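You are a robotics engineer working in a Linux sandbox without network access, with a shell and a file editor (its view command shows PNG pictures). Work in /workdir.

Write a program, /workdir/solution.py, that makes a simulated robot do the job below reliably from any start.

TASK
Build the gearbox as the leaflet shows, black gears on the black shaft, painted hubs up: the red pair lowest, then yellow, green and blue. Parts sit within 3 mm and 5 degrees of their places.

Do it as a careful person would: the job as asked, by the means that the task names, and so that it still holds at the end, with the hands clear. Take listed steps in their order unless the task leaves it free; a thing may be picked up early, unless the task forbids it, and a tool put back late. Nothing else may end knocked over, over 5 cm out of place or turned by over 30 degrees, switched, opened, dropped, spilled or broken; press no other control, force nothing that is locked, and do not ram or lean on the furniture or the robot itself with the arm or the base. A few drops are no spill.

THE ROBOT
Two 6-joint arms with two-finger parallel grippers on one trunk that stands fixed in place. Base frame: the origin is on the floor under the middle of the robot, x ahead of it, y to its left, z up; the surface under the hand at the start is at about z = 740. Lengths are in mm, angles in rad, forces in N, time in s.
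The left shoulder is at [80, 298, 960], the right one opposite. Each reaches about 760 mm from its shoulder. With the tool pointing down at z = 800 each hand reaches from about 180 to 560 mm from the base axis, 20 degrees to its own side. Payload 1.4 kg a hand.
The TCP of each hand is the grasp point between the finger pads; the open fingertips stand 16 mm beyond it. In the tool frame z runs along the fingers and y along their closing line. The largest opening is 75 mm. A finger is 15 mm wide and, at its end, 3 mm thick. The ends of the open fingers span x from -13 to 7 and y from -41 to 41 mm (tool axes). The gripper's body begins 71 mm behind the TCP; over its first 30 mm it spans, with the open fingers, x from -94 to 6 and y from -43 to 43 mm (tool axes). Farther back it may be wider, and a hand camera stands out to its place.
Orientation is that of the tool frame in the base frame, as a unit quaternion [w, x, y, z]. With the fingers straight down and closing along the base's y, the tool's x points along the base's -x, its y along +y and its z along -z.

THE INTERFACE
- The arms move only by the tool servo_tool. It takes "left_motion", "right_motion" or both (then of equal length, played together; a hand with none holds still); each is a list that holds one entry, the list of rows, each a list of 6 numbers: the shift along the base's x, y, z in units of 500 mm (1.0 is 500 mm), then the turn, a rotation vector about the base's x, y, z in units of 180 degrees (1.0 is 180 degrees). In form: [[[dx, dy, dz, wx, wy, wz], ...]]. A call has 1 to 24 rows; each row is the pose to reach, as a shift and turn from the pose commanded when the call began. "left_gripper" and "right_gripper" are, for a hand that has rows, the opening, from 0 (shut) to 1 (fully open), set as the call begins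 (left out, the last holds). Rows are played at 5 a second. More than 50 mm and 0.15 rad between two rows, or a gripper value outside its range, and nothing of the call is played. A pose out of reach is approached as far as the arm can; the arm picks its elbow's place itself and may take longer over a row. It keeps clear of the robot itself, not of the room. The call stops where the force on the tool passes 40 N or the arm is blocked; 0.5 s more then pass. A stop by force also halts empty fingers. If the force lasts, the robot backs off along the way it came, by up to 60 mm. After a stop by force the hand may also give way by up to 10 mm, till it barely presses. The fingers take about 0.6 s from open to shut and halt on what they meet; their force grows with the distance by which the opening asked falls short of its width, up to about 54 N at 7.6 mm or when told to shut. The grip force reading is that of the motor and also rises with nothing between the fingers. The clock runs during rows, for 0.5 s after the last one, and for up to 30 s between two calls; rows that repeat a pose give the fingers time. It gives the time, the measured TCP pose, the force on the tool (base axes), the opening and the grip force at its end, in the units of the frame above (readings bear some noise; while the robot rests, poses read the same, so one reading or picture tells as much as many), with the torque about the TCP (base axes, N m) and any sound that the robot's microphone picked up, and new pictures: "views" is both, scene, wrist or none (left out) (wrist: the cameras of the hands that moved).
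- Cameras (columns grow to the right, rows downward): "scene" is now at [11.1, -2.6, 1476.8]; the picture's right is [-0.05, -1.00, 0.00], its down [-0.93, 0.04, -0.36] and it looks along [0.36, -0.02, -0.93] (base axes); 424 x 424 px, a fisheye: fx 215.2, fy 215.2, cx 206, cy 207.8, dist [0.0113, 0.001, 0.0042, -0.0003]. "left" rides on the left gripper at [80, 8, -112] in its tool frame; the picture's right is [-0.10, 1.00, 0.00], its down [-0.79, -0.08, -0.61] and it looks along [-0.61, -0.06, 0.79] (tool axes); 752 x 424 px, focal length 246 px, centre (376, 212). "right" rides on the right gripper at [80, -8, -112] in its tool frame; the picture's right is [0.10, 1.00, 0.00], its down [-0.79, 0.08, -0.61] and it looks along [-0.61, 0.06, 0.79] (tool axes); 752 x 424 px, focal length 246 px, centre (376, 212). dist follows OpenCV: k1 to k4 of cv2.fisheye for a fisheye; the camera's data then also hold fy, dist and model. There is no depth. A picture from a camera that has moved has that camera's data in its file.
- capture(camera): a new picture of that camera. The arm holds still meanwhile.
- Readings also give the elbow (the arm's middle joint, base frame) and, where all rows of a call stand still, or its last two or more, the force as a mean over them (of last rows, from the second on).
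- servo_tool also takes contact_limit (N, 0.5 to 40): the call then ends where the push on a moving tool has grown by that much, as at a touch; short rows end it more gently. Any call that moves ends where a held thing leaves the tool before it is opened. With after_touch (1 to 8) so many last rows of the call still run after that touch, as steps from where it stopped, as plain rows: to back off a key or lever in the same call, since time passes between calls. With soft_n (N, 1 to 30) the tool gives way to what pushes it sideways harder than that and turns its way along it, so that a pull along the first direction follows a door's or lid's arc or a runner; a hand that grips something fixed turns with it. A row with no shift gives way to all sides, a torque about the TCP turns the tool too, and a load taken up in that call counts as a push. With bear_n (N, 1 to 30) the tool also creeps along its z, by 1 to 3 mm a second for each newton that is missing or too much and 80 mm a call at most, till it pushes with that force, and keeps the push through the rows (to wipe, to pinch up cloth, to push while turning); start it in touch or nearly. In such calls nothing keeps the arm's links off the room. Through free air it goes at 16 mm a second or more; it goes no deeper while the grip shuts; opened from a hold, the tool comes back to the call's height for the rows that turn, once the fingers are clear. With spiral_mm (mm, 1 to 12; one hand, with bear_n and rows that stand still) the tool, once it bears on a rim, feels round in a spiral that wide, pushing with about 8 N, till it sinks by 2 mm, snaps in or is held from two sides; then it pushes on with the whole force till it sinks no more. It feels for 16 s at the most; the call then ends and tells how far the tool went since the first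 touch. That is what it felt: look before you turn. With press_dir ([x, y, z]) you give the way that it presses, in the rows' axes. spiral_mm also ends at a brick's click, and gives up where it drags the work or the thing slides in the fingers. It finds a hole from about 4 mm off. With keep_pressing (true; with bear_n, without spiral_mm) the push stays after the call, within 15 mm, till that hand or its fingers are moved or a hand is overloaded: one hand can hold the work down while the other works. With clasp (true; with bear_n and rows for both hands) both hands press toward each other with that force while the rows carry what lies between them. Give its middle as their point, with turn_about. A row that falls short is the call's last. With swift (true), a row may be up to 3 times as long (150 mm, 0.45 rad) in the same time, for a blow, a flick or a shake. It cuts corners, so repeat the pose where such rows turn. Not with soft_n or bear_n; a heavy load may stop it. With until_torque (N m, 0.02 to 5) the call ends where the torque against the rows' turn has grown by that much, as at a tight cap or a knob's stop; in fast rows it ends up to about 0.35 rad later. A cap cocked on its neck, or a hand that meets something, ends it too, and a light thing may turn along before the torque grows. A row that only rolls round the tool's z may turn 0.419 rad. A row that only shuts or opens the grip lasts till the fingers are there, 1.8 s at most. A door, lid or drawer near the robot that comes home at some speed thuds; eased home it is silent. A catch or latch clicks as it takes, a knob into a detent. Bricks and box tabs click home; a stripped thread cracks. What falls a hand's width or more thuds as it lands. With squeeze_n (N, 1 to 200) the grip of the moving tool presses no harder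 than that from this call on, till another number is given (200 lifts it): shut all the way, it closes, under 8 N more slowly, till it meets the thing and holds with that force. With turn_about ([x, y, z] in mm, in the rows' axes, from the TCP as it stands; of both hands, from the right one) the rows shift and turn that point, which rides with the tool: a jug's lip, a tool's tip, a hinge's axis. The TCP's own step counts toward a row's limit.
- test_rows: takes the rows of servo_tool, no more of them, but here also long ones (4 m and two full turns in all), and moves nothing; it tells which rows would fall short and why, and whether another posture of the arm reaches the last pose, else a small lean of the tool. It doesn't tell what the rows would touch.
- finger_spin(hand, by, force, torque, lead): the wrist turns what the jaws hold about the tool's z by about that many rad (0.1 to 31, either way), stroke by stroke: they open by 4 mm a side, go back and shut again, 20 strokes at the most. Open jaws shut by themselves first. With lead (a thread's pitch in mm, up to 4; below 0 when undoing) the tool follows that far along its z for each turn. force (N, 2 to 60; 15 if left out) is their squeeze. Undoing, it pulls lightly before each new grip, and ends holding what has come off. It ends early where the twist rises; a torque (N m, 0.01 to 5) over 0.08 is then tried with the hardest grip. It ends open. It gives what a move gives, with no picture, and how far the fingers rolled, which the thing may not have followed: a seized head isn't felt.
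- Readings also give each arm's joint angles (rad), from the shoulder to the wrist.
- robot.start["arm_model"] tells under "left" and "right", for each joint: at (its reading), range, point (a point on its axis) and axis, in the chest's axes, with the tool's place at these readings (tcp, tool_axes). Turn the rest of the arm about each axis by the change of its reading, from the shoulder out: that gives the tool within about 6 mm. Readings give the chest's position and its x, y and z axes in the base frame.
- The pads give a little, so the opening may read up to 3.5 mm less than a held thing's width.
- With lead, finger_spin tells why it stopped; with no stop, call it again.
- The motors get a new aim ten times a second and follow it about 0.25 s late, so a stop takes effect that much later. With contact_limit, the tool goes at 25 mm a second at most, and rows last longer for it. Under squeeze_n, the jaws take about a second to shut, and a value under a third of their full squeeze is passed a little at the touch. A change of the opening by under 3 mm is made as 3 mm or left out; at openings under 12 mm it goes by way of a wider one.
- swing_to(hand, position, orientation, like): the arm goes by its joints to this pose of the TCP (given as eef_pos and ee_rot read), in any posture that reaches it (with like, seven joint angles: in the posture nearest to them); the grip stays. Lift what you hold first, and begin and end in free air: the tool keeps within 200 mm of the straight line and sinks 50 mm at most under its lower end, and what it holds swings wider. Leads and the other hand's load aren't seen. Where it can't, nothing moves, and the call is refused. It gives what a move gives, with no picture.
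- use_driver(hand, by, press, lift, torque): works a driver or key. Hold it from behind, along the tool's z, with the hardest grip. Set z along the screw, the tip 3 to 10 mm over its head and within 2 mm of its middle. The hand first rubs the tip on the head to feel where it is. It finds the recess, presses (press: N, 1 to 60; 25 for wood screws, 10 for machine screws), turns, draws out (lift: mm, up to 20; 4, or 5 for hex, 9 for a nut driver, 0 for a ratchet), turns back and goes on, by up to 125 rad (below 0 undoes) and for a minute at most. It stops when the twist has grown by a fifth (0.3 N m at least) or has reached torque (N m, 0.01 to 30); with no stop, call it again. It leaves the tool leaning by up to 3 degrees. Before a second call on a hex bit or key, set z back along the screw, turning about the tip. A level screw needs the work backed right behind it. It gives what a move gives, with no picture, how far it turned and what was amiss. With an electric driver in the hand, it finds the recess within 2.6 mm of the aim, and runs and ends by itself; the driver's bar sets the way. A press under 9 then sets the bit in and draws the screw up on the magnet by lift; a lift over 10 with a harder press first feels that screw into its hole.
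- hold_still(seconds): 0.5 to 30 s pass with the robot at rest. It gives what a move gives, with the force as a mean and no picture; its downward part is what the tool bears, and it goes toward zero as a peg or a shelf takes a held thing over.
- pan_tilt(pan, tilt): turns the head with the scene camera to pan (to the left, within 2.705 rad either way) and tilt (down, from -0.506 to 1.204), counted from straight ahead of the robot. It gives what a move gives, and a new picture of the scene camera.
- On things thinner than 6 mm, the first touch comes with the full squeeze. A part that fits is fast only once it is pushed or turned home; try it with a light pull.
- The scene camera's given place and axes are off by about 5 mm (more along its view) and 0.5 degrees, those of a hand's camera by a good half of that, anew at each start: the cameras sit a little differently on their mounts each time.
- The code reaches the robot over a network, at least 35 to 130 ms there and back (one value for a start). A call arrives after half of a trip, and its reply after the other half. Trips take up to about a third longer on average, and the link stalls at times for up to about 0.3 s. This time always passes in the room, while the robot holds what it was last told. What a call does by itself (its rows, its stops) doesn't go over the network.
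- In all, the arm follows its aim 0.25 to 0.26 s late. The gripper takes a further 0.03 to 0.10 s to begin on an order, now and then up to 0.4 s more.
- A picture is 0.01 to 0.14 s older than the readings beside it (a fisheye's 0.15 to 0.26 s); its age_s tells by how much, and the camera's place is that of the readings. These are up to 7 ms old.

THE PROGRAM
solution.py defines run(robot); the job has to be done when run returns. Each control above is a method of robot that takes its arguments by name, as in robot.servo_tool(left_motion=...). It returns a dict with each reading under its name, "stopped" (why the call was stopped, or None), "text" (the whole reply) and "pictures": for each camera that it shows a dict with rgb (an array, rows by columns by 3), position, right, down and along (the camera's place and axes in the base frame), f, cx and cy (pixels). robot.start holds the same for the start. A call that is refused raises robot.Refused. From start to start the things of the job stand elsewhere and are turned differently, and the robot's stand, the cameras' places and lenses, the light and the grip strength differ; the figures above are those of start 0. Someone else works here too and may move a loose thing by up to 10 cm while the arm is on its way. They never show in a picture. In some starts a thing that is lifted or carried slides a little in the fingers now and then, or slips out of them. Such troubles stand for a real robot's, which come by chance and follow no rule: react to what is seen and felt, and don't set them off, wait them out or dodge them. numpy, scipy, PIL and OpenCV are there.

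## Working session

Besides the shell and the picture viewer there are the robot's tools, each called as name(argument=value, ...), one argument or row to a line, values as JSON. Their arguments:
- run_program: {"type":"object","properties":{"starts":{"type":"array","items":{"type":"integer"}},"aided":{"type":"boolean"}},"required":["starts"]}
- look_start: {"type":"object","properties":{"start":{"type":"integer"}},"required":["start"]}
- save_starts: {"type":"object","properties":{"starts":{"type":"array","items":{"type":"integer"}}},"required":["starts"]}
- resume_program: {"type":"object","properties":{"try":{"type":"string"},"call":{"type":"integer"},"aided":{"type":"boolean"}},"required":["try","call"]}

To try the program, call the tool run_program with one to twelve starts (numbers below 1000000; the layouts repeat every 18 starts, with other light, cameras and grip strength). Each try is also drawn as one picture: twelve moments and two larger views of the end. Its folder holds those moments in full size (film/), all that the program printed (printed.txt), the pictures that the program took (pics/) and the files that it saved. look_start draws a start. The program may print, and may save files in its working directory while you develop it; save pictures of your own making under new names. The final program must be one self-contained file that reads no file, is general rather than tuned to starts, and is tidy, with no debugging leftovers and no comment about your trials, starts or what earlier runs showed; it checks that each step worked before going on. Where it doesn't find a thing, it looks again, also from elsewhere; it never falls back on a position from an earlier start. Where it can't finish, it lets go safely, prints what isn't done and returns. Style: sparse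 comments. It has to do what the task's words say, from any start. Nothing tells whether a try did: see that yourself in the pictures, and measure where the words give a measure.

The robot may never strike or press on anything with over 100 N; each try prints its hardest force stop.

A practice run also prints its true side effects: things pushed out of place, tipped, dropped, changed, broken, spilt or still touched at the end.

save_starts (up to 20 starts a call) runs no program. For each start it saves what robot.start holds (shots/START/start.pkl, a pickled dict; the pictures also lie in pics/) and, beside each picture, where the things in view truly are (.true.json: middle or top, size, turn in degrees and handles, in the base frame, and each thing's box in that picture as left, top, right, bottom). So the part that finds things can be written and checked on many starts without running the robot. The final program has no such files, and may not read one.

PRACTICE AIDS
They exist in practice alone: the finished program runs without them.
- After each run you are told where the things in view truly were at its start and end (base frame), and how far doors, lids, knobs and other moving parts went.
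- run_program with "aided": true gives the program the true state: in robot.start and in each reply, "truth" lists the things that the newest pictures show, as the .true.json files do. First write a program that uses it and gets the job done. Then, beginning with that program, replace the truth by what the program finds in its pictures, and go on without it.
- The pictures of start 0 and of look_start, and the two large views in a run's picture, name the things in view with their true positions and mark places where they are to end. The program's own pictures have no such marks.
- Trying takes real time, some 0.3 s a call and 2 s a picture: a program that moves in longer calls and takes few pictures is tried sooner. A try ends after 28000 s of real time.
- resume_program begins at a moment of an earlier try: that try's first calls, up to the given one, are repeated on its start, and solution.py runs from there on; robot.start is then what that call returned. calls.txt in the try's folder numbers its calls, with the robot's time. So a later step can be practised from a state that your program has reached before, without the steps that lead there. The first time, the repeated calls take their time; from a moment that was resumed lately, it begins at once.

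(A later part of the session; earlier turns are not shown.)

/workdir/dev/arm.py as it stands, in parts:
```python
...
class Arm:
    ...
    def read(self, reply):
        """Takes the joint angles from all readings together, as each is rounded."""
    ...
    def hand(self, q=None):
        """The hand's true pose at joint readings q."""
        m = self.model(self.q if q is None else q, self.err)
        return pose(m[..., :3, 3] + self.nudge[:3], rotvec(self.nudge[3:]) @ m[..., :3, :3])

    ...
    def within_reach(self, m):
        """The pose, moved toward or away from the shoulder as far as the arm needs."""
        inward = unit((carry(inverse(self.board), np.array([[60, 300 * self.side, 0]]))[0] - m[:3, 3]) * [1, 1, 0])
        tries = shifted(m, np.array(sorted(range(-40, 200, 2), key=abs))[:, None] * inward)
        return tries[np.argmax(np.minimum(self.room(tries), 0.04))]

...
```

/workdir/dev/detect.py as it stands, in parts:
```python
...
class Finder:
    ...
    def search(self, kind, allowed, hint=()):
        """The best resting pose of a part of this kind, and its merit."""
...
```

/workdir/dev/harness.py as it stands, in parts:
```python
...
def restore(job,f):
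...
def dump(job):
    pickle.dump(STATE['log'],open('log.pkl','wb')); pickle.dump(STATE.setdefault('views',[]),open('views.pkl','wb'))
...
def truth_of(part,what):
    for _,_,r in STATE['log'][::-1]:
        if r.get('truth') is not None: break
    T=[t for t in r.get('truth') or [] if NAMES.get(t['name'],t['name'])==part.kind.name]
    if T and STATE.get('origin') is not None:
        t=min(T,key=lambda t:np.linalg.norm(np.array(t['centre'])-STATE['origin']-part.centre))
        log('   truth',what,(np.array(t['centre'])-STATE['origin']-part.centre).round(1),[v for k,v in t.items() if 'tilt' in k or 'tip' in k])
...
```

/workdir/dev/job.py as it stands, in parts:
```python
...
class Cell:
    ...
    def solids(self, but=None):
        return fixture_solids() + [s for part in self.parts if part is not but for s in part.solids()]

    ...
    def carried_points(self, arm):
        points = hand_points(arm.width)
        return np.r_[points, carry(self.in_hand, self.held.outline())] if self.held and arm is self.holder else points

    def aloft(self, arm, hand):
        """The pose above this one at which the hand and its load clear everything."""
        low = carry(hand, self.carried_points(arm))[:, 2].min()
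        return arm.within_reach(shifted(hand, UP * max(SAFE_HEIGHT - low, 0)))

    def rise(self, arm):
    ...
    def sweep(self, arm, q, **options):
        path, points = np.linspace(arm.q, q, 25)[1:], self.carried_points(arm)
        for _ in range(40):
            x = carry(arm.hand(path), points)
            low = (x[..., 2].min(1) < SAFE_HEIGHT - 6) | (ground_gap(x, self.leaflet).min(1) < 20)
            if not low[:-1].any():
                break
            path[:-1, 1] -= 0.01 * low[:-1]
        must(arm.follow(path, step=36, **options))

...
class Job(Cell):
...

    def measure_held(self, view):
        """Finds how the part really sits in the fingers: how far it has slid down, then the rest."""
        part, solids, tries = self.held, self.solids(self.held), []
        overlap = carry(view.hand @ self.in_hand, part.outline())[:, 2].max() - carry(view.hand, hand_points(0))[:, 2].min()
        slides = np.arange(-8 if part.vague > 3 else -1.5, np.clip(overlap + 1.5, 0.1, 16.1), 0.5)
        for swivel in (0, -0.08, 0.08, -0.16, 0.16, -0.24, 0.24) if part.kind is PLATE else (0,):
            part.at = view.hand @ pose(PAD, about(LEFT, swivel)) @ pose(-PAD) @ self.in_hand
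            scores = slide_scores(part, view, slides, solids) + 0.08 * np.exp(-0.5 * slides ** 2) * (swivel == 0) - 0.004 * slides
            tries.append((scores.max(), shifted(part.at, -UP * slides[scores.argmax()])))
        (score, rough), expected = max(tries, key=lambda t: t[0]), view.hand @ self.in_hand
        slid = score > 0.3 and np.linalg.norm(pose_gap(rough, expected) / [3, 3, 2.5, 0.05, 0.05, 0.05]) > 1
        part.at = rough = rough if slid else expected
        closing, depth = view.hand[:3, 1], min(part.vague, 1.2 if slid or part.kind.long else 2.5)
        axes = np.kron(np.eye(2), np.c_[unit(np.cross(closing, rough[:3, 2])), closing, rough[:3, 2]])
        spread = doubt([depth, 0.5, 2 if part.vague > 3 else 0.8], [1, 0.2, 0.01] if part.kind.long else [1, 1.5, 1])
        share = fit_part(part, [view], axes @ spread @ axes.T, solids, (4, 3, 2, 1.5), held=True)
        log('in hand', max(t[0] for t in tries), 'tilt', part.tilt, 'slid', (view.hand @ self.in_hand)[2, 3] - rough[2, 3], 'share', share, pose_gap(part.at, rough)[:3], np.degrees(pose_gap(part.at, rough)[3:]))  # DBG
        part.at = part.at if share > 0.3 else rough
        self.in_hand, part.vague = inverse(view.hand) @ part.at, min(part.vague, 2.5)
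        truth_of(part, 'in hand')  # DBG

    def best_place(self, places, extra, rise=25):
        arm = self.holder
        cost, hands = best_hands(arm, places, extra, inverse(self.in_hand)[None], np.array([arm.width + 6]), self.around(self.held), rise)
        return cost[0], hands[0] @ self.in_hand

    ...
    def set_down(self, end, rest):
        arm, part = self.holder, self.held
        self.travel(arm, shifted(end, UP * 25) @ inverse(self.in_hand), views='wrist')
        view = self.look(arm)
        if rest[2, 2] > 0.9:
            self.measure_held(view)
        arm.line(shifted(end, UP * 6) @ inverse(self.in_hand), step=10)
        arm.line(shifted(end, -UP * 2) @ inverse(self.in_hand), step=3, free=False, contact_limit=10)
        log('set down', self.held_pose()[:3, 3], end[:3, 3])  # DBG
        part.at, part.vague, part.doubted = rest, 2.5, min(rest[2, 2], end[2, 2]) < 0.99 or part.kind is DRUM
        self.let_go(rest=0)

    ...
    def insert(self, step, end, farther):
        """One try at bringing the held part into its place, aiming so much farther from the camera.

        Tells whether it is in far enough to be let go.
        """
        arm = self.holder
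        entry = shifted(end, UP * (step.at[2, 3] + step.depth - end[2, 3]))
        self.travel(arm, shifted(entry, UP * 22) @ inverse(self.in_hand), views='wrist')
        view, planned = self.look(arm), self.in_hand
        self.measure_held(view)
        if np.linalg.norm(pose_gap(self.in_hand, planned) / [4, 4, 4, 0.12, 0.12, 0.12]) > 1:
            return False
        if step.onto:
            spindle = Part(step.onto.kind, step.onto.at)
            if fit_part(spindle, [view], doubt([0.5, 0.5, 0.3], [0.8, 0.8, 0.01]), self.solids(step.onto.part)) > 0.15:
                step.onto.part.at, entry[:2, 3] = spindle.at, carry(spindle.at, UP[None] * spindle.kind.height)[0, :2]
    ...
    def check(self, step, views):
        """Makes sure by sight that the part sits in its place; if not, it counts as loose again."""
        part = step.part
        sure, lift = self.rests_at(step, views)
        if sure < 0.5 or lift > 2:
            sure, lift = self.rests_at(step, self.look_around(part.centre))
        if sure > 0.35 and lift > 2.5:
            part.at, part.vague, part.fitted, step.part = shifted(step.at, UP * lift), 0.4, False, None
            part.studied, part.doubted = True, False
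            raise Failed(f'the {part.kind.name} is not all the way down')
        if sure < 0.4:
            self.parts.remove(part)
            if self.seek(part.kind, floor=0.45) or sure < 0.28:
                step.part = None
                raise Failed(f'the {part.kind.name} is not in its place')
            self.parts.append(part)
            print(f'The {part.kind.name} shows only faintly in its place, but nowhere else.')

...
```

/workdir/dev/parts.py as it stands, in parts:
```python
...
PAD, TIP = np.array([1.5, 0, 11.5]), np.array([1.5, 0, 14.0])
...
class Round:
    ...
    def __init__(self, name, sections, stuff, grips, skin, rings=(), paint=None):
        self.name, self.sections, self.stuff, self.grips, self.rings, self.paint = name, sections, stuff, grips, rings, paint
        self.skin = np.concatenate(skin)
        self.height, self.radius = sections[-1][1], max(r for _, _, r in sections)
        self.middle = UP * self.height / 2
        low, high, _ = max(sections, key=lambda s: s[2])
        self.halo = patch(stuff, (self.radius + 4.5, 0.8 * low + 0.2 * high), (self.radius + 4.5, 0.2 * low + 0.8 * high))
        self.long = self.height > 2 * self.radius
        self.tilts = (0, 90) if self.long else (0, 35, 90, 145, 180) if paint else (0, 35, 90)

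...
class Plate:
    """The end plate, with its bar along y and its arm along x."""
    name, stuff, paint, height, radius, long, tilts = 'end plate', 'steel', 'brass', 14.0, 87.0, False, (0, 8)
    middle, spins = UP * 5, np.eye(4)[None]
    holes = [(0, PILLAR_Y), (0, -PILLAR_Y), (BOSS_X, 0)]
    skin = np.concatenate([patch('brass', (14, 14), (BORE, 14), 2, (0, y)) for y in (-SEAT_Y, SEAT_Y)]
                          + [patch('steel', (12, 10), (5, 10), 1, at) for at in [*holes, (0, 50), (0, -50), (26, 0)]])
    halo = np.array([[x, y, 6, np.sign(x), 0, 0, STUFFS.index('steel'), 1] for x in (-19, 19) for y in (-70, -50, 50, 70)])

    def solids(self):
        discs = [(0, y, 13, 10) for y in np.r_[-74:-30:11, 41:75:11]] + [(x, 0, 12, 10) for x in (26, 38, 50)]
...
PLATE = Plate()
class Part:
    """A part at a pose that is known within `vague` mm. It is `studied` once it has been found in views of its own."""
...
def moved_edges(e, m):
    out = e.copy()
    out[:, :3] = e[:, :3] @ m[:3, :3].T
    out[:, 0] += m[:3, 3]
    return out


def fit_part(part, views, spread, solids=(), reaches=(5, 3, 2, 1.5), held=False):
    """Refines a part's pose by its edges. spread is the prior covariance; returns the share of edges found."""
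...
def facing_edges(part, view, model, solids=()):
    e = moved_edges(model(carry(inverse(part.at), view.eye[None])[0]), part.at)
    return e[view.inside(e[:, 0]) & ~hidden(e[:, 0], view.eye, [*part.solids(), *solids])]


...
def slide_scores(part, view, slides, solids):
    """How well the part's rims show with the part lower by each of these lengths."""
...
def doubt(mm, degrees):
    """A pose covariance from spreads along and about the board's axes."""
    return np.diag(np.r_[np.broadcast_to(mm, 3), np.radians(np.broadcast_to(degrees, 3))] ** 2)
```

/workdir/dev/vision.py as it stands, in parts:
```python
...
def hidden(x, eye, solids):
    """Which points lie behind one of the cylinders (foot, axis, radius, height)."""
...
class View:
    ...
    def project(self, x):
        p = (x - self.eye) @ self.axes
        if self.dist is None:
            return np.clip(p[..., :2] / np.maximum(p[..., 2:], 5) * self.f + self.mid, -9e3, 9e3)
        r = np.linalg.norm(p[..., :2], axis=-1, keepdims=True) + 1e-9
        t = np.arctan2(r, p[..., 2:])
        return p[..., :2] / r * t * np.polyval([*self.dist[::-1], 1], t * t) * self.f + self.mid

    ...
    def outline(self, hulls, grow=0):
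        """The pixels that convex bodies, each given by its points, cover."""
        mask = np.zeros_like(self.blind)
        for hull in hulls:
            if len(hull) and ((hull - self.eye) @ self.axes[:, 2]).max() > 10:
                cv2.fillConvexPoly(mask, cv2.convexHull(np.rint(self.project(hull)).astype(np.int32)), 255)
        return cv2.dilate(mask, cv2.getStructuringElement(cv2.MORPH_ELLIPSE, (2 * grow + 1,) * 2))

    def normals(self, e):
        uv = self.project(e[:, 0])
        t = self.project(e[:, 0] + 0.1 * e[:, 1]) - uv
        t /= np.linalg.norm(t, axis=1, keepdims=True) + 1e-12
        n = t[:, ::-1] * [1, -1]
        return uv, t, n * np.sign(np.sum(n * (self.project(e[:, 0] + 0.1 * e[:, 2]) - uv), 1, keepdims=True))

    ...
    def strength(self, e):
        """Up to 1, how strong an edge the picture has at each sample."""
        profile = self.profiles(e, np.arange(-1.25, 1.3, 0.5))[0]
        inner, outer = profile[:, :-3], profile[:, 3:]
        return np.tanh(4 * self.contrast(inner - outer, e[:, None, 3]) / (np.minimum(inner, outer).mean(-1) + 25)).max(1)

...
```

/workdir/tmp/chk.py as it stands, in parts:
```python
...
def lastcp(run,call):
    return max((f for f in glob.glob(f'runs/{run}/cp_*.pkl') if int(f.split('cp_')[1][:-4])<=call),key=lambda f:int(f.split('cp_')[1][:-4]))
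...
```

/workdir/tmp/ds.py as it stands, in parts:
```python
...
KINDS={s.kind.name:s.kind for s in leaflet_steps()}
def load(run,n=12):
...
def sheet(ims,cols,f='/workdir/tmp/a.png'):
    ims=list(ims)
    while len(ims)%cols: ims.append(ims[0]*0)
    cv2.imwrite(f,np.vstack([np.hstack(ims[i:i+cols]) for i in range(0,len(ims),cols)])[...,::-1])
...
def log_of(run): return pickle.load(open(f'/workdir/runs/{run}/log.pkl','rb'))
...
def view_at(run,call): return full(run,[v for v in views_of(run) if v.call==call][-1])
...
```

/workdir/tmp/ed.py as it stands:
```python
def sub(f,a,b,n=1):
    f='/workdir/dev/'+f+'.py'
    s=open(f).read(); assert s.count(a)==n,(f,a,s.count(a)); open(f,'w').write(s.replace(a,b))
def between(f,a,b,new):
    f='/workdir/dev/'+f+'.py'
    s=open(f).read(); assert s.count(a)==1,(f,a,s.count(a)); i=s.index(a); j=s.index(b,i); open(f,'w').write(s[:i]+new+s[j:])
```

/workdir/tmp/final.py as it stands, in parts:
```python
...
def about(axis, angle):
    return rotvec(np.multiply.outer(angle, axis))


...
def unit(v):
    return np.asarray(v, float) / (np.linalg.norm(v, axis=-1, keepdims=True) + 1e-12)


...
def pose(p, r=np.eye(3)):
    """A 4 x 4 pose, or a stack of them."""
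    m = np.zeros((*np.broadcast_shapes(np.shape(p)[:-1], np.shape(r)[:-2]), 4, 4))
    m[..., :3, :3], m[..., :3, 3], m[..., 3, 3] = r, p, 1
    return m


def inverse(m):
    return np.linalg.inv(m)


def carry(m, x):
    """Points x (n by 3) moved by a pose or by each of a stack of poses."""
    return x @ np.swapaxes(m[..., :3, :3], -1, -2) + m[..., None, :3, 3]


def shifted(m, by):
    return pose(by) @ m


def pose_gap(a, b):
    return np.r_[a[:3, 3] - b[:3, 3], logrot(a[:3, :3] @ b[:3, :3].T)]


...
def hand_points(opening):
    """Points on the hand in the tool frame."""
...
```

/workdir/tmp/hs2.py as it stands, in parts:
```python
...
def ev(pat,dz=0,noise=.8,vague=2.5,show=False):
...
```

```bash
cd /workdir; cat > tmp/hs3.py <<'E'
import sys; sys.path.insert(0,'/workdir/tmp')
from chk import *
def cases(pat,runs):
    out=[]
    for f in runs:
        run=f.split('/')[-1]; L=open(f+'/dbg.txt').read().split('\n'); name=''; first=False
        for i,l in enumerate(L):
            if '=====' in l: name=re.search(r'===== (.*?) \[',l).group(1)
            if 'gripped' in l: first=True; g=int(l.split(']')[0][1:])
            if '] in hand' in l and re.search(pat,name):
                c=int(l.split(']')[0][1:]); job=Job(R)
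                try: restore(job,lastcp(run,c)); v=view_at(run,c)
                except Exception as e: print(run,c,e); continue
                T=[t for t in log_of(run)[c][2]['truth'] if NAMES.get(t['name'],t['name'])==name]
                pad=carry(v.hand,PAD[None])[0]; T=[t for t in T if np.linalg.norm(np.array(t['centre'])-STATE['origin']-pad)<70]
                if T:
                    t=min(T,key=lambda t:np.linalg.norm(np.array(t['centre'])-STATE['origin']-pad))
                    v.img=v.img.astype(np.uint8); out.append((run,c,name,v,dict(t,c=np.array(t['centre'])-STATE['origin']),[(p.kind.name,p.at) for p in job.parts if p.fitted],first))
                first=False
    return out
if __name__=='__main__':
    runs=[r for r in sorted(glob.glob('/workdir/runs/02[4589]_*')) if os.path.exists(r+'/views.pkl')]
    D=cases('shaft|drum',runs); print(len(D)); pickle.dump(D,open('tmp/rods.pkl','wb'))
    for run,c,name,v,t,f,first in D:
        if run in('029_start67','029_start68','029_start88'): print(run,c,name,v.width,t,carry(v.hand,PAD[None])[0])
E
python3 tmp/hs3.py | cut -c1-330
```

```text
100
029_start67 72 black shaft 13.5 {'name': 'main shaft', 'centre': [499.0, -55.0, 829.0], 'size': [15.0, 15.0, 100.0], 'yaw': -119.0, 'tilt': 8, 'foot_top_z': [779.0, 880.0], 'c': array([-20. ,  35. ,  74.5])} [-15.    30.26 122.79]
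029_start67 85 black shaft 13.5 {'name': 'main shaft', 'centre': [511.0, -62.0, 856.0], 'size': [15.0, 15.0, 100.0], 'yaw': -120.0, 'tilt': 22, 'foot_top_z': [806.0, 905.0], 'c': array([ -8. ,  28. , 101.5])} [  5.39  17.04 146.99]
029_start67 98 black shaft 13.5 {'name': 'main shaft', 'centre': [496.0, -46.0, 846.0], 'size': [15.0, 15.0, 100.0], 'yaw': -121.0, 'tilt': 36, 'foot_top_z': [801.0, 891.0], 'c': array([-23. ,  44. ,  91.5])} [ -1.84  27.08 131.99]
029_start67 101 black shaft 13.5 {'name': 'main shaft', 'centre': [495.0, -50.0, 842.0], 'size': [15.0, 15.0, 100.0], 'yaw': -121.0, 'tilt': 36, 'foot_top_z': [796.0, 888.0], 'c': array([-24. ,  40. ,  87.5])} [ -3.14  22.74 128.35]
029_start67 110 black shaft 13.5 {'name': 'main shaft', 'centre': [491.0, -48.0, 846.0], 'size': [15.0, 15.0, 100.0], 'yaw': -122.0, 'tilt': 43, 'foot_top_z': [804.0, 888.0], 'c': array([-28. ,  42. ,  91.5])} [ -3.67  22.62 128.61]
029_start67 179 black shaft 11.8 {'name': 'main shaft', 'centre': [492.0, -85.0, 862.0], 'size': [15.0, 15.0, 100.0], 'yaw': 110.0, 'tilt': 176, 'foot_top_z': [812.0, 913.0], 'c': array([-27. ,   5. , 107.5])} [ -5.37  18.06 140.88]
029_start68 70 black shaft 13.7 {'name': 'main shaft', 'centre': [518.0, 31.0, 860.0], 'size': [15.0, 15.0, 100.0], 'yaw': -110.0, 'tilt': 1, 'foot_top_z': [810.0, 910.0], 'c': array([ -1. ,  21. , 105.5])} [ -0.38  20.52 134.5 ]
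029_start68 91 silver shaft 13.2 {'name': 'output shaft', 'centre': [516.0, -14.0, 840.0], 'size': [15.0, 15.0, 94.0], 'yaw': -71.0, 'tilt': 1, 'foot_top_z': [793.0, 887.0], 'c': array([ -3. , -24. ,  85.5])} [ -1.29 -21.62 128.73]
029_start68 97 silver shaft 13.2 {'name': 'output shaft', 'centre': [499.0, -23.0, 841.0], 'size': [15.0, 15.0, 94.0], 'yaw': -70.0, 'tilt': 22, 'foot_top_z': [794.0, 888.0], 'c': array([-20. , -33. ,  86.5])} [ -4.49 -24.11 126.72]
029_start68 100 silver shaft 13.2 {'name': 'output shaft', 'centre': [501.0, -22.0, 857.0], 'size': [15.0, 15.0, 94.0], 'yaw': -70.0, 'tilt': 21, 'foot_top_z': [810.0, 904.0], 'c': array([-18. , -32. , 102.5])} [ -2.8  -22.86 142.71]
029_start88 65 black shaft 13.7 {'name': 'main shaft', 'centre': [517.0, -19.0, 857.0], 'size': [15.0, 15.0, 100.0], 'yaw': -110.0, 'tilt': 1, 'foot_top_z': [807.0, 907.0], 'c': array([ -2. ,  21. , 102.5])} [ -2.1   20.77 130.71]
029_start88 87 silver shaft 13.7 {'name': 'output shaft', 'centre': [518.0, -61.0, 860.0], 'size': [15.0, 15.0, 94.0], 'yaw': -70.0, 'tilt': 0, 'foot_top_z': [813.0, 907.0], 'c': array([ -1. , -21. , 105.5])} [ -1.64 -21.61 130.05]
029_start88 301 shift drum 7.2 {'name': 'shift drum', 'centre': [468.0, 140.0, 800.0], 'size': [28.0, 28.0, 91.0], 'yaw': 124.0, 'tilt': 2, 'foot_top_z': [753.0, 846.0], 'c': array([-51. , 180. ,  45.5])} [-45.6  185.99  82.57]
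029_start88 322 shift drum 27.2 {'name': 'shift drum', 'centre': [568.0, -36.0, 850.0], 'size': [28.0, 28.0, 91.0], 'yaw': -39.0, 'tilt': 1, 'foot_top_z': [804.0, 895.0], 'c': array([49. ,  4. , 95.5])} [ 48.88   4.93 113.69]
```

```bash
cd /workdir; cat > tmp/hs4.py <<'E'
import sys; sys.path.insert(0,'/workdir/tmp')
from chk import *
D=pickle.load(open('tmp/rods.pkl','rb'))
def scores(part,view,slides,solids,down):
    e=facing_edges(part,view,part.kind.rims)
    uv,_,n=view.normals(e)
    weight=np.sum((view.project(e[:,0]-down)-uv)*n,1)**2
    e=np.concatenate([moved_edges(e,pose(down*s)) for s in slides])
    return np.where(hidden(e[:,0],view.eye,solids),0.3,view.strength(e)).reshape(len(slides),-1)@weight/(weight.sum()+1e-6)
ims=[]
for run,c,name,v,t,fitted,first in D:
    if 'shaft' not in name or not(run in('029_start67','029_start68') or (len(sys.argv)>1)): continue
    v=copy.copy(v); v.img=v.img.astype(np.float32); k=KINDS[name]; job=Job(R); job.parts=[Part(KINDS[n],a) for n,a in fitted]
    pad=carry(v.hand,PAD[None])[0]
    axis=UP-v.hand[:3,1]*v.hand[2,1]; axis=unit(axis); Rm=np.c_[np.cross(v.hand[:3,1],axis),v.hand[:3,1],axis]
    at=pose(pad-axis*(k.height-22),Rm); in_hand=inverse(v.hand)@at
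    p=Part(k,at); sol=job.solids(); slides=np.arange(-3,27,.5); sw=np.arange(-.9,.9,.015); t0=time.time(); S=[]
    for a in sw:
        p.at=v.hand@pose(PAD,about(LEFT,a))@pose(-PAD)@in_hand; S.append(scores(p,v,slides,sol,-p.at[:3,2]))
    S=np.array(S); i,j=np.unravel_index(S.argmax(),S.shape); p.at=v.hand@pose(PAD,about(LEFT,sw[i]))@pose(-PAD)@in_hand; p.at=shifted(p.at,-p.at[:3,2]*slides[j])
    print(run,c,name,'best %.2f'%S.max(),'sw %.0f'%np.degrees(sw[i]),'slide',slides[j],'| at0 %.2f'%S[np.abs(sw).argmin()].max(),slides[S[np.abs(sw).argmin()].argmax()],'true tilt',t['tilt'],'err',(t['c']-p.centre).round(1),'%.1fs'%(time.time()-t0))
    ims.append(cv2.resize(np.repeat((np.clip(S,0,1)*255).astype(np.uint8)[...,None],3,2),None,fx=2.5,fy=2.5,interpolation=cv2.INTER_NEAREST))
sheet(ims,10)
E
python3 tmp/hs4.py
```

```text
029_start67 72 black shaft best 0.64 sw 9 slide 20.5 | at0 0.42 21.0 true tilt 8 err [ 0.7  0.3 -0.3] 2.4s
029_start67 85 black shaft best 0.50 sw -11 slide 21.5 | at0 0.38 21.0 true tilt 22 err [-20.1  17.9   3.1] 2.2s
029_start67 98 black shaft best 0.44 sw -28 slide 22.5 | at0 0.40 20.5 true tilt 36 err [-39.1  32.8   3.9] 2.3s
029_start67 101 black shaft best 0.45 sw -41 slide 25.0 | at0 0.41 20.5 true tilt 36 err [-47.5  39.8  -1. ] 2.1s
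029_start67 110 black shaft best 0.50 sw -34 slide 23.0 | at0 0.39 20.5 true tilt 43 err [-45.8  37.7   5.4] 1.9s
029_start67 179 black shaft best 0.37 sw -44 slide -3.0 | at0 0.25 -1.0 true tilt 176 err [-36.7 -21.6 -15.3] 2.0s
029_start68 70 black shaft best 0.72 sw 43 slide -1.5 | at0 0.49 0.5 true tilt 1 err [15.  -8.6 -9.6] 1.9s
029_start68 91 silver shaft best 0.80 sw 18 slide 20.0 | at0 0.66 19.0 true tilt 1 err [10.4  4.6 -0.4] 2.3s
029_start68 97 silver shaft best 0.87 sw 24 slide 18.5 | at0 0.49 17.0 true tilt 22 err [ 0.1 -0.4 -0.5] 2.2s
029_start68 100 silver shaft best 0.78 sw 30 slide 19.0 | at0 0.49 17.0 true tilt 21 err [ 4.2  1.3 -2.1] 2.2s
```

```bash
cd /workdir; cat > tmp/hs4.py <<'E'
import sys; sys.path.insert(0,'/workdir/tmp')
from chk import *
D=pickle.load(open('tmp/rods.pkl','rb'))
def scores(part,view,slides,solids,down):
    e=facing_edges(part,view,part.kind.rims)
    uv,_,n=view.normals(e)
    weight=np.sum((view.project(e[:,0]-down)-uv)*n,1)**2
    e=np.concatenate([moved_edges(e,pose(down*s)) for s in slides])
    return np.where(hidden(e[:,0],view.eye,solids),0.3,view.strength(e)).reshape(len(slides),-1)@weight/(weight.sum()+1e-6)
ims=[]
for run,c,name,v,t,fitted,first in D:
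    if 'shaft' not in name or not(run in('029_start67','029_start68') or (len(sys.argv)>1)): continue
    v=copy.copy(v); v.img=v.img.astype(np.float32); k=KINDS[name]; job=Job(R); job.parts=[Part(KINDS[n],a) for n,a in fitted]
    pad=carry(v.hand,PAD[None])[0]
    axis=UP-v.hand[:3,1]*v.hand[2,1]; axis=unit(axis); Rm=np.c_[np.cross(v.hand[:3,1],axis),v.hand[:3,1],axis]
    at=pose(pad-axis*(k.height-22),Rm); in_hand=inverse(v.hand)@at
    p=Part(k,at); sol=job.solids(); slides=np.arange(-3,27,.5); sw=np.arange(-.9,.9,.04); t0=time.time(); S=[]; rows=[]
    for a in sw:
        p.at=v.hand@pose(PAD,about(LEFT,a))@pose(-PAD)@in_hand; s=scores(p,v,slides,sol,-p.at[:3,2])
        j=s.argmax(); p.at=shifted(p.at,-p.at[:3,2]*slides[j])
        closing=v.hand[:3,1]; axes=np.kron(np.eye(2), np.c_[unit(np.cross(closing, p.at[:3, 2])), closing, p.at[:3, 2]])
        share=fit_part(p,[v],axes@doubt([1,.7,.8],[1,1,.01])@axes.T,sol,(3,2,1.5),held=True)
        rows.append((np.degrees(a),slides[j],s[j],share,clarity2:=v.strength(facing_edges(p,v,k.edges,sol)).mean(),*(t['c']-p.centre)))
    rows=np.array(rows); print(run,c,name,'true tilt',t['tilt'],'%.1fs'%(time.time()-t0))
    for r in rows[np.argsort(-rows[:,2]-rows[:,3]-rows[:,4])[:3]]: print('    ',r)
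    print('   true',rows[np.linalg.norm(rows[:,5:],axis=1).argmin()])
E
python3 tmp/hs4.py
```

```text
029_start67 72 black shaft true tilt 8 1.8s
     [ 8.02 20.5   0.63  0.53  0.78  0.24 -0.01 -0.  ]
     [-5.73 21.    0.48  0.6   0.86 -8.88  8.09  0.52]
     [ 1.15 21.    0.41  0.68  0.83 -4.78  3.98  0.72]
   true [ 8.02 20.5   0.63  0.53  0.78  0.24 -0.01 -0.  ]
029_start67 85 black shaft true tilt 22 1.7s
     [17.19 18.5   0.34  0.64  0.84 -2.77  2.67 -0.25]
     [ 8.02 19.    0.28  0.59  0.83 -7.76  7.49  0.9 ]
     [12.61 22.5   0.27  0.64  0.78 -4.42  4.58  4.3 ]
   true [21.77 19.    0.28  0.45  0.74  0.45  0.48 -1.85]
029_start67 98 black shaft true tilt 36 1.7s
     [26.36 20.    0.2   0.79  0.9  -4.38  3.9   2.81]
     [28.65 20.    0.21  0.73  0.89 -3.23  2.69  2.09]
     [24.06 19.5   0.24  0.66  0.87 -5.75  5.15  3.37]
   true [30.94 20.    0.19  0.64  0.87 -2.24  1.7   1.36]
029_start67 101 black shaft true tilt 36 1.7s
     [26.36 20.    0.18  0.83  0.9  -4.56  3.87  2.57]
     [28.65 20.    0.19  0.75  0.9  -3.53  2.84  1.74]
     [24.06 17.5   0.21  0.65  0.79 -6.36  5.58  0.63]
   true [30.94 20.5   0.16  0.62  0.86 -2.21  1.56  1.08]
029_start67 110 black shaft true tilt 43 1.6s
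     [35.52 20.    0.17  0.79  0.92 -3.    1.91  2.64]
     [33.23 20.    0.19  0.78  0.91 -3.9   2.85  3.44]
     [30.94 20.    0.2   0.63  0.89 -5.11  3.86  4.38]
   true [37.82 20.    0.17  0.64  0.88 -1.99  0.75  1.52]
029_start67 179 black shaft true tilt 176 1.7s
     [ 17.19  -3.     0.23   0.51   0.71 -14.6   -9.48  -9.27]
     [ 19.48  -3.     0.2    0.49   0.69 -13.81  -8.95  -9.84]
     [-44.69  -3.     0.37   0.45   0.56 -36.26 -22.64 -15.52]
   true [40.11 11.    0.17  0.45  0.57  0.13 -0.51 -3.47]
029_start68 70 black shaft true tilt 1 1.7s
     [-8.02  0.5   0.53  0.66  0.84 -4.22  2.67 -0.87]
     [ 1.15  0.5   0.6   0.57  0.85 -0.26  0.17 -0.03]
     [-10.31   0.     0.53   0.65   0.82  -4.91   3.08  -1.51]
   true [3.44 1.   0.46 0.51 0.76 0.24 0.08 0.03]
029_start68 91 silver shaft true tilt 1 1.7s
     [ 3.44 19.    0.76  0.81  0.77 -0.1  -1.1   0.66]
     [ 1.15 19.    0.74  0.78  0.78 -0.96 -1.66  0.77]
     [ 5.73 19.5   0.71  0.7   0.74  1.37 -0.2   0.68]
   true [ 3.44 19.    0.76  0.81  0.77 -0.1  -1.1   0.66]
029_start68 97 silver shaft true tilt 22 1.7s
     [24.06 18.5   0.87  0.72  0.84 -0.64 -0.28 -0.55]
     [21.77 21.5   0.68  0.75  0.72 -1.07 -0.68  3.37]
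     [19.48 18.    0.63  0.73  0.74 -2.88 -1.75  0.4 ]
   true [24.06 18.5   0.87  0.72  0.84 -0.64 -0.28 -0.55]
029_start68 100 silver shaft true tilt 21 1.7s
     [24.06 18.5   0.68  0.78  0.79 -0.32 -0.75 -0.37]
     [26.36 19.    0.74  0.63  0.74  1.66  0.3  -0.99]
     [19.48 18.    0.57  0.77  0.73 -2.81 -2.42  0.7 ]
   true [24.06 18.5   0.68  0.78  0.79 -0.32 -0.75 -0.37]
```

```bash
cd /workdir/tmp; cat ed.py; cat > e1.py <<'E'
from ed import *
between('parts','def slide_scores','def doubt','''def slide_scores(part, view, slides, solids):
    """How well the part's rims show with the part lower by each of these lengths."""
    e = facing_edges(part, view, part.kind.rims)
    uv, _, n = view.normals(e)
    weight = np.sum((view.project(e[:, 0] + UP) - uv) * n, 1) ** 2
    e = np.concatenate([moved_edges(e, pose(-UP * s)) for s in slides])
    return np.where(hidden(e[:, 0], view.eye, solids), 0.3, view.strength(e)).reshape(len(slides), -1) @ weight / (weight.sum() + 1e-6)


''')
E
grep -n "def between" -A8 ed.py
```

```text
def sub(f,a,b,n=1):
    f='/workdir/dev/'+f+'.py'
    s=open(f).read(); assert s.count(a)==n,(f,a,s.count(a)); open(f,'w').write(s.replace(a,b))
def between(f,a,b,new):
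    f='/workdir/dev/'+f+'.py'
    s=open(f).read(); assert s.count(a)==1,(f,a,s.count(a)); i=s.index(a); j=s.index(b,i); open(f,'w').write(s[:i]+new+s[j:])
4:def between(f,a,b,new):
5-    f='/workdir/dev/'+f+'.py'
6-    s=open(f).read(); assert s.count(a)==1,(f,a,s.count(a)); i=s.index(a); j=s.index(b,i); open(f,'w').write(s[:i]+new+s[j:])
```

```bash
cd /workdir/tmp; cat > e1.py <<'E'
from ed import *
between('parts','def slide_scores','def doubt','''def slide_scores(part, view, slides, down, solids):
    """How well the part's rims show with the part moved down by each of these lengths."""
    e = facing_edges(part, view, part.kind.rims)
    uv, _, n = view.normals(e)
    weight = np.sum((view.project(e[:, 0] - down) - uv) * n, 1) ** 2
    e = np.concatenate([moved_edges(e, pose(down * s)) for s in slides])
    return np.where(hidden(e[:, 0], view.eye, solids), 0.3, view.strength(e)).reshape(len(slides), -1) @ weight / (weight.sum() + 1e-6)


''')
between('job','    def measure_held','        slid = score','''    def measure_held(self, view):
        """Finds how the part really sits in the fingers: how far it has slid and swivelled, then the rest."""
        part, solids, tries, expected = self.held, self.solids(self.held), [], view.hand @ self.in_hand
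        overlap = carry(expected, part.outline())[:, 2].max() - carry(view.hand, hand_points(0))[:, 2].min()
        slides = np.arange(-8 if part.vague > 3 else -1.5, max(overlap + 1.5, 0.1), 0.5)
        pried = part.vague > 3 and part.kind.height > 50
        for swivel in 0.08 * np.arange(-3, 4) if part.kind is PLATE else 0.04 * np.arange(-15, 16) if pried else [0]:
            turn = view.hand @ pose(PAD, about(LEFT, swivel)) @ pose(-PAD) @ inverse(view.hand)
            part.at, down = turn @ expected, -turn[:3, 2]
            scores = slide_scores(part, view, slides, down, solids) + 0.08 * np.exp(-0.5 * slides ** 2) * (swivel == 0) - 0.004 * slides
            part.at = shifted(part.at, down * slides[scores.argmax()])
            sides = view.strength(facing_edges(part, view, part.kind.edges, solids)).mean() - 0.15 * (swivel != 0) if pried else 0
            tries.append((scores.max() + sides, scores.max(), part.at))
        _, score, rough = max(tries, key=lambda t: t[0])
''')
sub('job',"log('in hand', max(t[0] for t in tries),","log('in hand', score,")
E
python3 e1.py; cd ..; cat > tmp/hs5.py <<'E'
import sys; sys.path.insert(0,'/workdir/tmp')
from chk import *
D=pickle.load(open('tmp/rods.pkl','rb'))
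rnd=np.random.default_rng(1)
for vague in (0.4,3.5):
  rows=[]
  for run,c,name,v,t,fitted,first in D:
    if t['tilt']>60: continue
    v=copy.copy(v); v.img=v.img.astype(np.float32); k=KINDS[name]; job=Job(R); job.parts=[Part(KINDS[n],a) for n,a in fitted]
    pad=carry(v.hand,PAD[None])[0]
    odd=(run,c) in [('029_start88',301),('029_start68',91),('029_start68',97),('029_start68',100)] or run=='029_start67'
    axis=unit(UP-v.hand[:3,1]*v.hand[2,1]) if odd else UP; Rm=np.c_[unit(np.cross(v.hand[:3,1],axis)),np.cross(axis,unit(np.cross(v.hand[:3,1],axis))),axis]
    e=rnd.normal(size=3)*.6; e-=v.hand[:3,1]*(e@v.hand[:3,1])*.8
    at=pose(pad-axis*(k.height-22 if k is not DRUM else 62),Rm) if odd else pose(t['c']+e-k.middle,Rm)
    p=Part(k,at,vague); job.held=p; job.parts.append(p); job.in_hand=inverse(v.hand)@p.at
    got=[]; builtins.log=lambda *a:got.append(a); job.measure_held(v); a=got[-1]
    err=t['c']-p.centre
    if odd or np.linalg.norm(err)>2.6: print(vague,run,c,name,'score %.2f tilt %.0f slid %.1f share %.2f'%(a[1],a[3],a[5],a[7]),'true',t['tilt'],err.round(1))
    if not odd: rows.append((np.hypot(*err[:2]),abs(err[2])))
  print(vague,len(rows),np.percentile(rows,[50,90,100],axis=0).T)
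E
python3 tmp/hs5.py
```

```text
0.4 029_start67 72 black shaft score 0.33 tilt 0 slid 21.0 share 0.62 true 8 [-5.2  4.5  0.8]
0.4 029_start67 85 black shaft score 0.28 tilt 1 slid 0.0 share 0.43 true 22 [-12.9  11.5 -17.5]
0.4 029_start67 98 black shaft score 0.31 tilt 0 slid 20.5 share 0.44 true 36 [-20.6  17.6   8.2]
0.4 029_start67 101 black shaft score 0.33 tilt 0 slid 20.5 share 0.49 true 36 [-20.7  17.5   7.8]
0.4 029_start67 110 black shaft score 0.30 tilt 0 slid 0.0 share 0.48 true 43 [-24.1  19.6  -9. ]
0.4 029_start68 91 silver shaft score 0.59 tilt 0 slid 19.0 share 0.71 true 1 [-1.8 -2.3  0.7]
0.4 029_start68 97 silver shaft score 0.42 tilt 0 slid 17.0 share 0.50 true 22 [-15.5  -9.    1.8]
0.4 029_start68 100 silver shaft score 0.43 tilt 0 slid 16.5 share 0.47 true 21 [-15.   -9.5   1.6]
0.4 029_start88 301 shift drum score 0.41 tilt 0 slid 4.0 share 0.33 true 2 [ -5.5  -5.9 -16. ]
0.4 87 [[0.46 0.98 1.59]
 [0.35 0.88 1.61]]
3.5 024_start26 82 silver shaft score 0.83 tilt 16 slid -1.9 share 0.45 true 1 [6.3 4.9 0.1]
3.5 029_start67 72 black shaft score 0.33 tilt 0 slid 21.0 share 0.65 true 8 [-5.6  4.8  0.6]
3.5 029_start67 85 black shaft score 0.31 tilt 18 slid 13.6 share 0.58 true 22 [-2.2  2.1 -0.3]
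3.5 029_start67 98 black shaft score 0.31 tilt 0 slid 20.5 share 0.45 true 36 [-20.7  17.7   8.3]
3.5 029_start67 101 black shaft score 0.33 tilt 0 slid 20.5 share 0.48 true 36 [-20.7  17.5   7.9]
3.5 029_start67 110 black shaft score 0.30 tilt 0 slid 0.0 share 0.44 true 43 [-24.   19.6  -8.8]
3.5 029_start68 91 silver shaft score 0.70 tilt 2 slid 18.9 share 0.80 true 1 [-0.8 -1.6  0.6]
3.5 029_start68 97 silver shaft score 0.78 tilt 25 slid 9.4 share 0.68 true 22 [-0.3 -0.1 -0.6]
3.5 029_start68 100 silver shaft score 0.69 tilt 30 slid 7.0 share 0.54 true 21 [ 3.8  1.6 -1.9]
3.5 029_start88 301 shift drum score 0.45 tilt 5 slid 22.7 share 0.49 true 2 [-2.5 -3.3  2.2]
3.5 87 [[0.58 1.21 7.98]
 [0.34 0.97 1.83]]
```

```bash
cd /workdir; cat > tmp/pl.py <<'E'
import re,glob,sys,collections,numpy as np
S=collections.defaultdict(list)
for f in sorted(glob.glob('/workdir/runs/02[4-9]*/dbg.txt')+glob.glob('/workdir/runs/0[3-9]*/dbg.txt')):
    L=open(f).read().split('\n'); name=''; k=0
    for i,l in enumerate(L):
        if '=====' in l: name=re.sub(r' gear with the| hub|\[.*?\]|=| [\d.]+$','',l).strip(); k=0
        if '] placed' in l:
            n=[float(x) for x in re.findall(r'-?\d+\.?\d*',l.split(']',1)[1])]; k+=1
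            t=[float(x) for x in re.findall(r'-?\d+\.?\d*',L[i+1].split(']',1)[1])] if 'truth' in L[i+1] else [0]*4
            ok=np.linalg.norm(t[:3])<3.5; s=n[0]*n[2]**2
            if ok and k==1: S[name].append(s)
            if k>1 or not ok: print(f.split('/')[-2][:3]+'_'+f.split('start')[1][:-8],l.split(']')[0][1:],name,k,'sure %.2f'%s,'lift',n[1],'true',t)
for k,v in S.items(): print(k,len(v),np.percentile(v,[0,10,50]).round(2))
E
python3 tmp/pl.py
```

```text
024_26 333 dowel pin 2 sure 0.55 lift 1.03 true [0.0, 0.0, -0.5, 0.0]
024_26 351 dowel pin 2 sure 0.64 lift 0.82 true [0.0, 0.0, -0.5, 0.0]
024_27 274 silver yellow 2 sure 0.71 lift -0.12 true [0.0, 1.0, -1.0, 0.0]
024_27 355 silver blue 1 sure 0.25 lift 2.17 true [2.0, 3.0, -1.0, 0.0]
024_27 359 silver blue 2 sure 0.35 lift 2.38 true [2.0, 3.0, -1.0, 0.0]
024_31 207 black green 2 sure 0.90 lift -0.89 true [-2.0, 1.0, -1.0, 0.0]
025_39 150 black red 2 sure 0.92 lift 0.44 true [0.0, 0.0, -1.0, 0.0]
025_40 297 silver green 2 sure 0.66 lift -0.04 true [0.0, 0.0, -1.0, 0.0]
025_46 341 dowel pin 2 sure 0.66 lift 0.33 true [0.0, 0.0, -0.5, 0.0]
025_46 378 end plate 1 sure 0.77 lift 0.41 true [21.0, 0.0, 1.7, 0.0]
026_26 197 shift drum 2 sure 0.55 lift 0.03 true [0.2, 0.0, 0.2, 0.0]
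028_64 400 end plate 1 sure 0.78 lift 0.72 true [21.0, 0.0, 1.7, 0.0]
028_67 381 dowel pin 1 sure 0.02 lift -0.05 true [-23.0, -35.0, -74.5, 90.0]
028_67 385 dowel pin 2 sure 0.04 lift -0.44 true [-23.0, -35.0, -74.5, 90.0]
028_70 306 thrust washer 1 sure 0.12 lift 0.26 true [2.0, 42.0, -0.5, 0.0]
028_70 309 thrust washer 2 sure 0.11 lift -0.24 true [2.0, 42.0, -0.5, 0.0]
028_71 355 dowel pin 2 sure 0.58 lift 0.74 true [1.0, 0.0, -0.5, 0.0]
028_82 389 end plate 1 sure 0.77 lift 0.49 true [21.0, 0.0, 1.7, 0.0]
028_84 428 end plate 1 sure 0.80 lift 0.67 true [22.0, 1.0, 1.7, 0.0]
029_101 219 silver yellow 2 sure 0.61 lift -0.3 true [-1.0, 1.0, -1.0, 0.0]
029_101 400 dowel pin 2 sure 0.62 lift 0.85 true [0.0, 0.0, -0.5, 0.0]
029_104 217 silver yellow 2 sure 0.61 lift -0.42 true [-2.0, 0.0, -1.0, 0.0]
029_67 121 black shaft 1 sure 0.09 lift 0.24 true [-35.0, 28.0, -23.5, 89.0]
029_67 125 black shaft 2 sure 0.17 lift 0.09 true [-35.0, 28.0, -23.5, 89.0]
029_67 190 black shaft 1 sure 0.02 lift -0.0 true [30.0, -25.0, -33.5, 100.0]
029_67 194 black shaft 2 sure 0.20 lift -0.63 true [30.0, -25.0, -33.5, 100.0]
029_68 111 silver shaft 1 sure 0.30 lift -0.25 true [-3.0, -2.0, -19.5, 90.0]
029_68 114 silver shaft 2 sure 0.31 lift -0.3 true [-3.0, -2.0, -19.5, 90.0]
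029_68 190 silver red 1 sure 0.73 lift 14.0 true [0.0, 1.0, 14.0, 0.0]
029_68 195 silver red 2 sure 0.71 lift 13.63 true [0.0, 1.0, 14.0, 0.0]
029_68 216 silver red 1 sure 0.75 lift 13.39 true [1.0, 0.0, 14.0, 0.0]
029_68 221 silver red 2 sure 0.68 lift 13.95 true [1.0, 0.0, 14.0, 0.0]
029_68 242 silver red 1 sure 0.75 lift 13.29 true [1.0, -1.0, 14.0, 1.0]
029_68 247 silver red 2 sure 0.70 lift 13.96 true [1.0, -1.0, 14.0, 1.0]
029_68 268 silver red 1 sure 0.76 lift 13.3 true [-1.0, -1.0, 14.0, 0.0]
029_68 273 silver red 2 sure 0.71 lift 13.78 true [-1.0, -1.0, 14.0, 0.0]
029_68 294 silver red 1 sure 0.54 lift 16.17 true [-1.0, 3.0, 14.0, 0.0]
029_68 299 silver red 2 sure 0.74 lift 13.3 true [-1.0, 3.0, 14.0, 0.0]
029_68 320 silver red 1 sure 0.02 lift 0.0 true [23.0, -19.0, -8.0, 32.0]
029_68 325 silver red 2 sure 0.01 lift 0.0 true [23.0, -19.0, -8.0, 32.0]
029_69 234 silver green 2 sure 0.65 lift 0.0 true [-1.0, 1.0, -1.0, 0.0]
029_87 202 silver yellow 2 sure 0.76 lift -0.28 true [-1.0, 0.0, -1.0, 0.0]
ball bearing 72 [0.67 0.72 0.77]
black shaft 35 [0.52 0.54 0.6 ]
silver shaft 34 [0.56 0.65 0.76]
black red 35 [0.09 0.8  0.92]
silver red 34 [0.51 0.58 0.66]
black yellow 34 [0.78 0.84 0.94]
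silver yellow 34 [0.47 0.5  0.7 ]
black green 34 [0.21 0.89 0.93]
silver green 34 [0.47 0.53 0.62]
black blue 34 [0.76 0.88 0.91]
silver blue 33 [0.54 0.61 0.69]
thrust washer 65 [0.55 0.63 0.71]
shift drum 36 [0.46 0.56 0.67]
dowel pin 63 [0.4  0.51 0.6 ]
end plate 27 [0.67 0.73 0.77]
```

```bash
cd /workdir/tmp; cat > e2.py <<'E'
from ed import *
between('job','    def measure_held','    def best_place','''    def possible_slides(self, hand):
        """How far down the held part may have slid: till it hangs by its tip, and at least till it fits between the fingers."""
        part, points = self.held, self.held.outline()
        overlap = carry(hand @ self.in_hand, points)[:, 2] - carry(hand, hand_points(0))[:, 2].min()
        too_wide = part.kind.tall & (np.hypot(points[:, 0], points[:, 1]) > self.holder.width / 2 + 4)
        least = (overlap[too_wide] - 2).max(initial=-8 if part.vague > 3 else -1.5)
        return np.arange(least, max(overlap.max() + 1.5, least + 2), 0.5)

    def measure_held(self, view):
        """Finds how the part really sits in the fingers: how far it has slid and swivelled, then the rest."""
        part, solids, tries, expected = self.held, self.solids(self.held), [], view.hand @ self.in_hand
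        slides, pried = self.possible_slides(view.hand), part.vague > 3 and part.kind.tall
        for swivel in 0.08 * np.arange(-3, 4) if part.kind is PLATE else 0.04 * np.arange(-15, 16) if pried else [0]:
            turn = view.hand @ pose(PAD, about(LEFT, swivel)) @ pose(-PAD) @ inverse(view.hand)
            part.at, down = turn @ expected, -turn[:3, 2]
            scores = slide_scores(part, view, slides, down, solids) + 0.08 * np.exp(-0.5 * slides ** 2) * (swivel == 0)
            best = np.argmax(scores - 0.004 * slides)
            part.at = shifted(part.at, down * slides[best])
            sides = view.strength(facing_edges(part, view, part.kind.edges, solids)).mean() - 0.15 * (swivel != 0) if pried else 0
            tries.append((scores[best] - 0.004 * slides[best] + sides, scores[best], swivel, part.at))
        _, score, swivel, rough = max(tries, key=lambda t: t[0])
        slid = (score > 0.32 or slides[0] > 0) and np.linalg.norm(pose_gap(rough, expected) / [3, 3, 2.5, 0.05, 0.05, 0.05]) > 1
        part.at = rough = rough if slid else expected
        closing, depth = view.hand[:3, 1], min(part.vague, 1.2 if slid or part.kind.long else 2.5)
        axes = np.kron(np.eye(2), np.c_[unit(np.cross(closing, rough[:3, 2])), closing, rough[:3, 2]])
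        spread = doubt([depth, 0.5, 2 if part.vague > 3 else 0.8], [1, 0.2, 0.01] if part.kind.long else [1, 1.5, 1])
        share = fit_part(part, [view], axes @ spread @ axes.T, solids, (4, 3, 2, 1.5), held=True)
        log('in hand', score, 'tilt', part.tilt, 'slid', expected[2, 3] - rough[2, 3], 'share', share, pose_gap(part.at, rough)[:3], np.degrees(pose_gap(part.at, rough)[3:]))  # DBG
        part.at = part.at if share > 0.3 else rough
        self.in_hand, part.vague = inverse(view.hand) @ part.at, part.vague if pried and abs(swivel) > 0.1 else min(part.vague, 2.5)
        truth_of(part, 'in hand')  # DBG

''')
sub('parts',"self.long = self.height > 2 * self.radius\n","self.long, self.tall = self.height > 2 * self.radius, self.height > 50\n")
sub('parts',"name, stuff, paint, height, radius, long, tilts = 'end plate', 'steel', 'brass', 14.0, 87.0, False, (0, 8)","name, stuff, paint, height, radius, long, tall, tilts = 'end plate', 'steel', 'brass', 14.0, 87.0, False, False, (0, 8)")
sub('job','''    def aloft(self, arm, hand):
        """The pose above this one at which the hand and its load clear everything."""
        low = carry(hand, self.carried_points(arm))[:, 2].min()
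        return arm.within_reach(shifted(hand, UP * max(SAFE_HEIGHT - low, 0)))
''','''    def slack(self):
        """The further room to leave under a held part that can slide far down in the fingers."""
        return 12 if self.held and self.held.kind.tall else 0

    def aloft(self, arm, hand):
        """The pose above this one at which the hand and its load clear everything."""
        low = carry(hand, self.carried_points(arm))[:, 2].min()
        return arm.within_reach(shifted(hand, UP * max(SAFE_HEIGHT + self.slack() - low, 0)))
''')
sub('job',"(x[..., 2].min(1) < SAFE_HEIGHT - 6)","(x[..., 2].min(1) < SAFE_HEIGHT + self.slack() - 6)")
sub('job',"shifted(end, UP * 25) @ inverse(self.in_hand), views","shifted(end, UP * (25 + self.slack())) @ inverse(self.in_hand), views")
sub('job',"shifted(entry, UP * 22) @","shifted(entry, UP * (22 + self.slack())) @")
sub('job',"or sure < 0.28:","or sure < (0.28 if step.onto else 0.36):")
E
python3 e2.py; cd ..; python3 tmp/hs5.py; python3 - <<'E'
import sys; sys.path.insert(0,'/workdir/tmp')
from hs2 import *
for k in ('washer','gear','dowel'):
    ev(k,show=True); ev(k,3.5)
E
```

```text
Traceback (most recent call last):
  File "/workdir/tmp/hs5.py", line 16, in <module>
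    got=[]; builtins.log=lambda *a:got.append(a); job.measure_held(v); a=got[-1]
                                                  ~~~~~~~~~~~~~~~~^^^
  File "/workdir/dev/job.py", line 288, in measure_held
    slides, pried = self.possible_slides(view.hand), part.vague > 3 and part.kind.tall
                    ~~~~~~~~~~~~~~~~~~~~^^^^^^^^^^^
  File "/workdir/dev/job.py", line 281, in possible_slides
    too_wide = part.kind.tall & (np.hypot(points[:, 0], points[:, 1]) > self.holder.width / 2 + 4)
                                                                        ^^^^^^^^^^^^^^^^^
AttributeError: 'NoneType' object has no attribute 'width'
Traceback (most recent call last):
  File "<stdin>", line 4, in <module>
  File "/workdir/tmp/hs2.py", line 12, in ev
    got=[]; builtins.log=lambda *a:got.append(a); job.measure_held(v); a=got[-1]
                                                  ~~~~~~~~~~~~~~~~^^^
  File "/workdir/dev/job.py", line 288, in measure_held
    slides, pried = self.possible_slides(view.hand), part.vague > 3 and part.kind.tall
                    ~~~~~~~~~~~~~~~~~~~~^^^^^^^^^^^
  File "/workdir/dev/job.py", line 281, in possible_slides
    too_wide = part.kind.tall & (np.hypot(points[:, 0], points[:, 1]) > self.holder.width / 2 + 4)
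                                                                        ^^^^^^^^^^^^^^^^^
AttributeError: 'NoneType' object has no attribute 'width'
```

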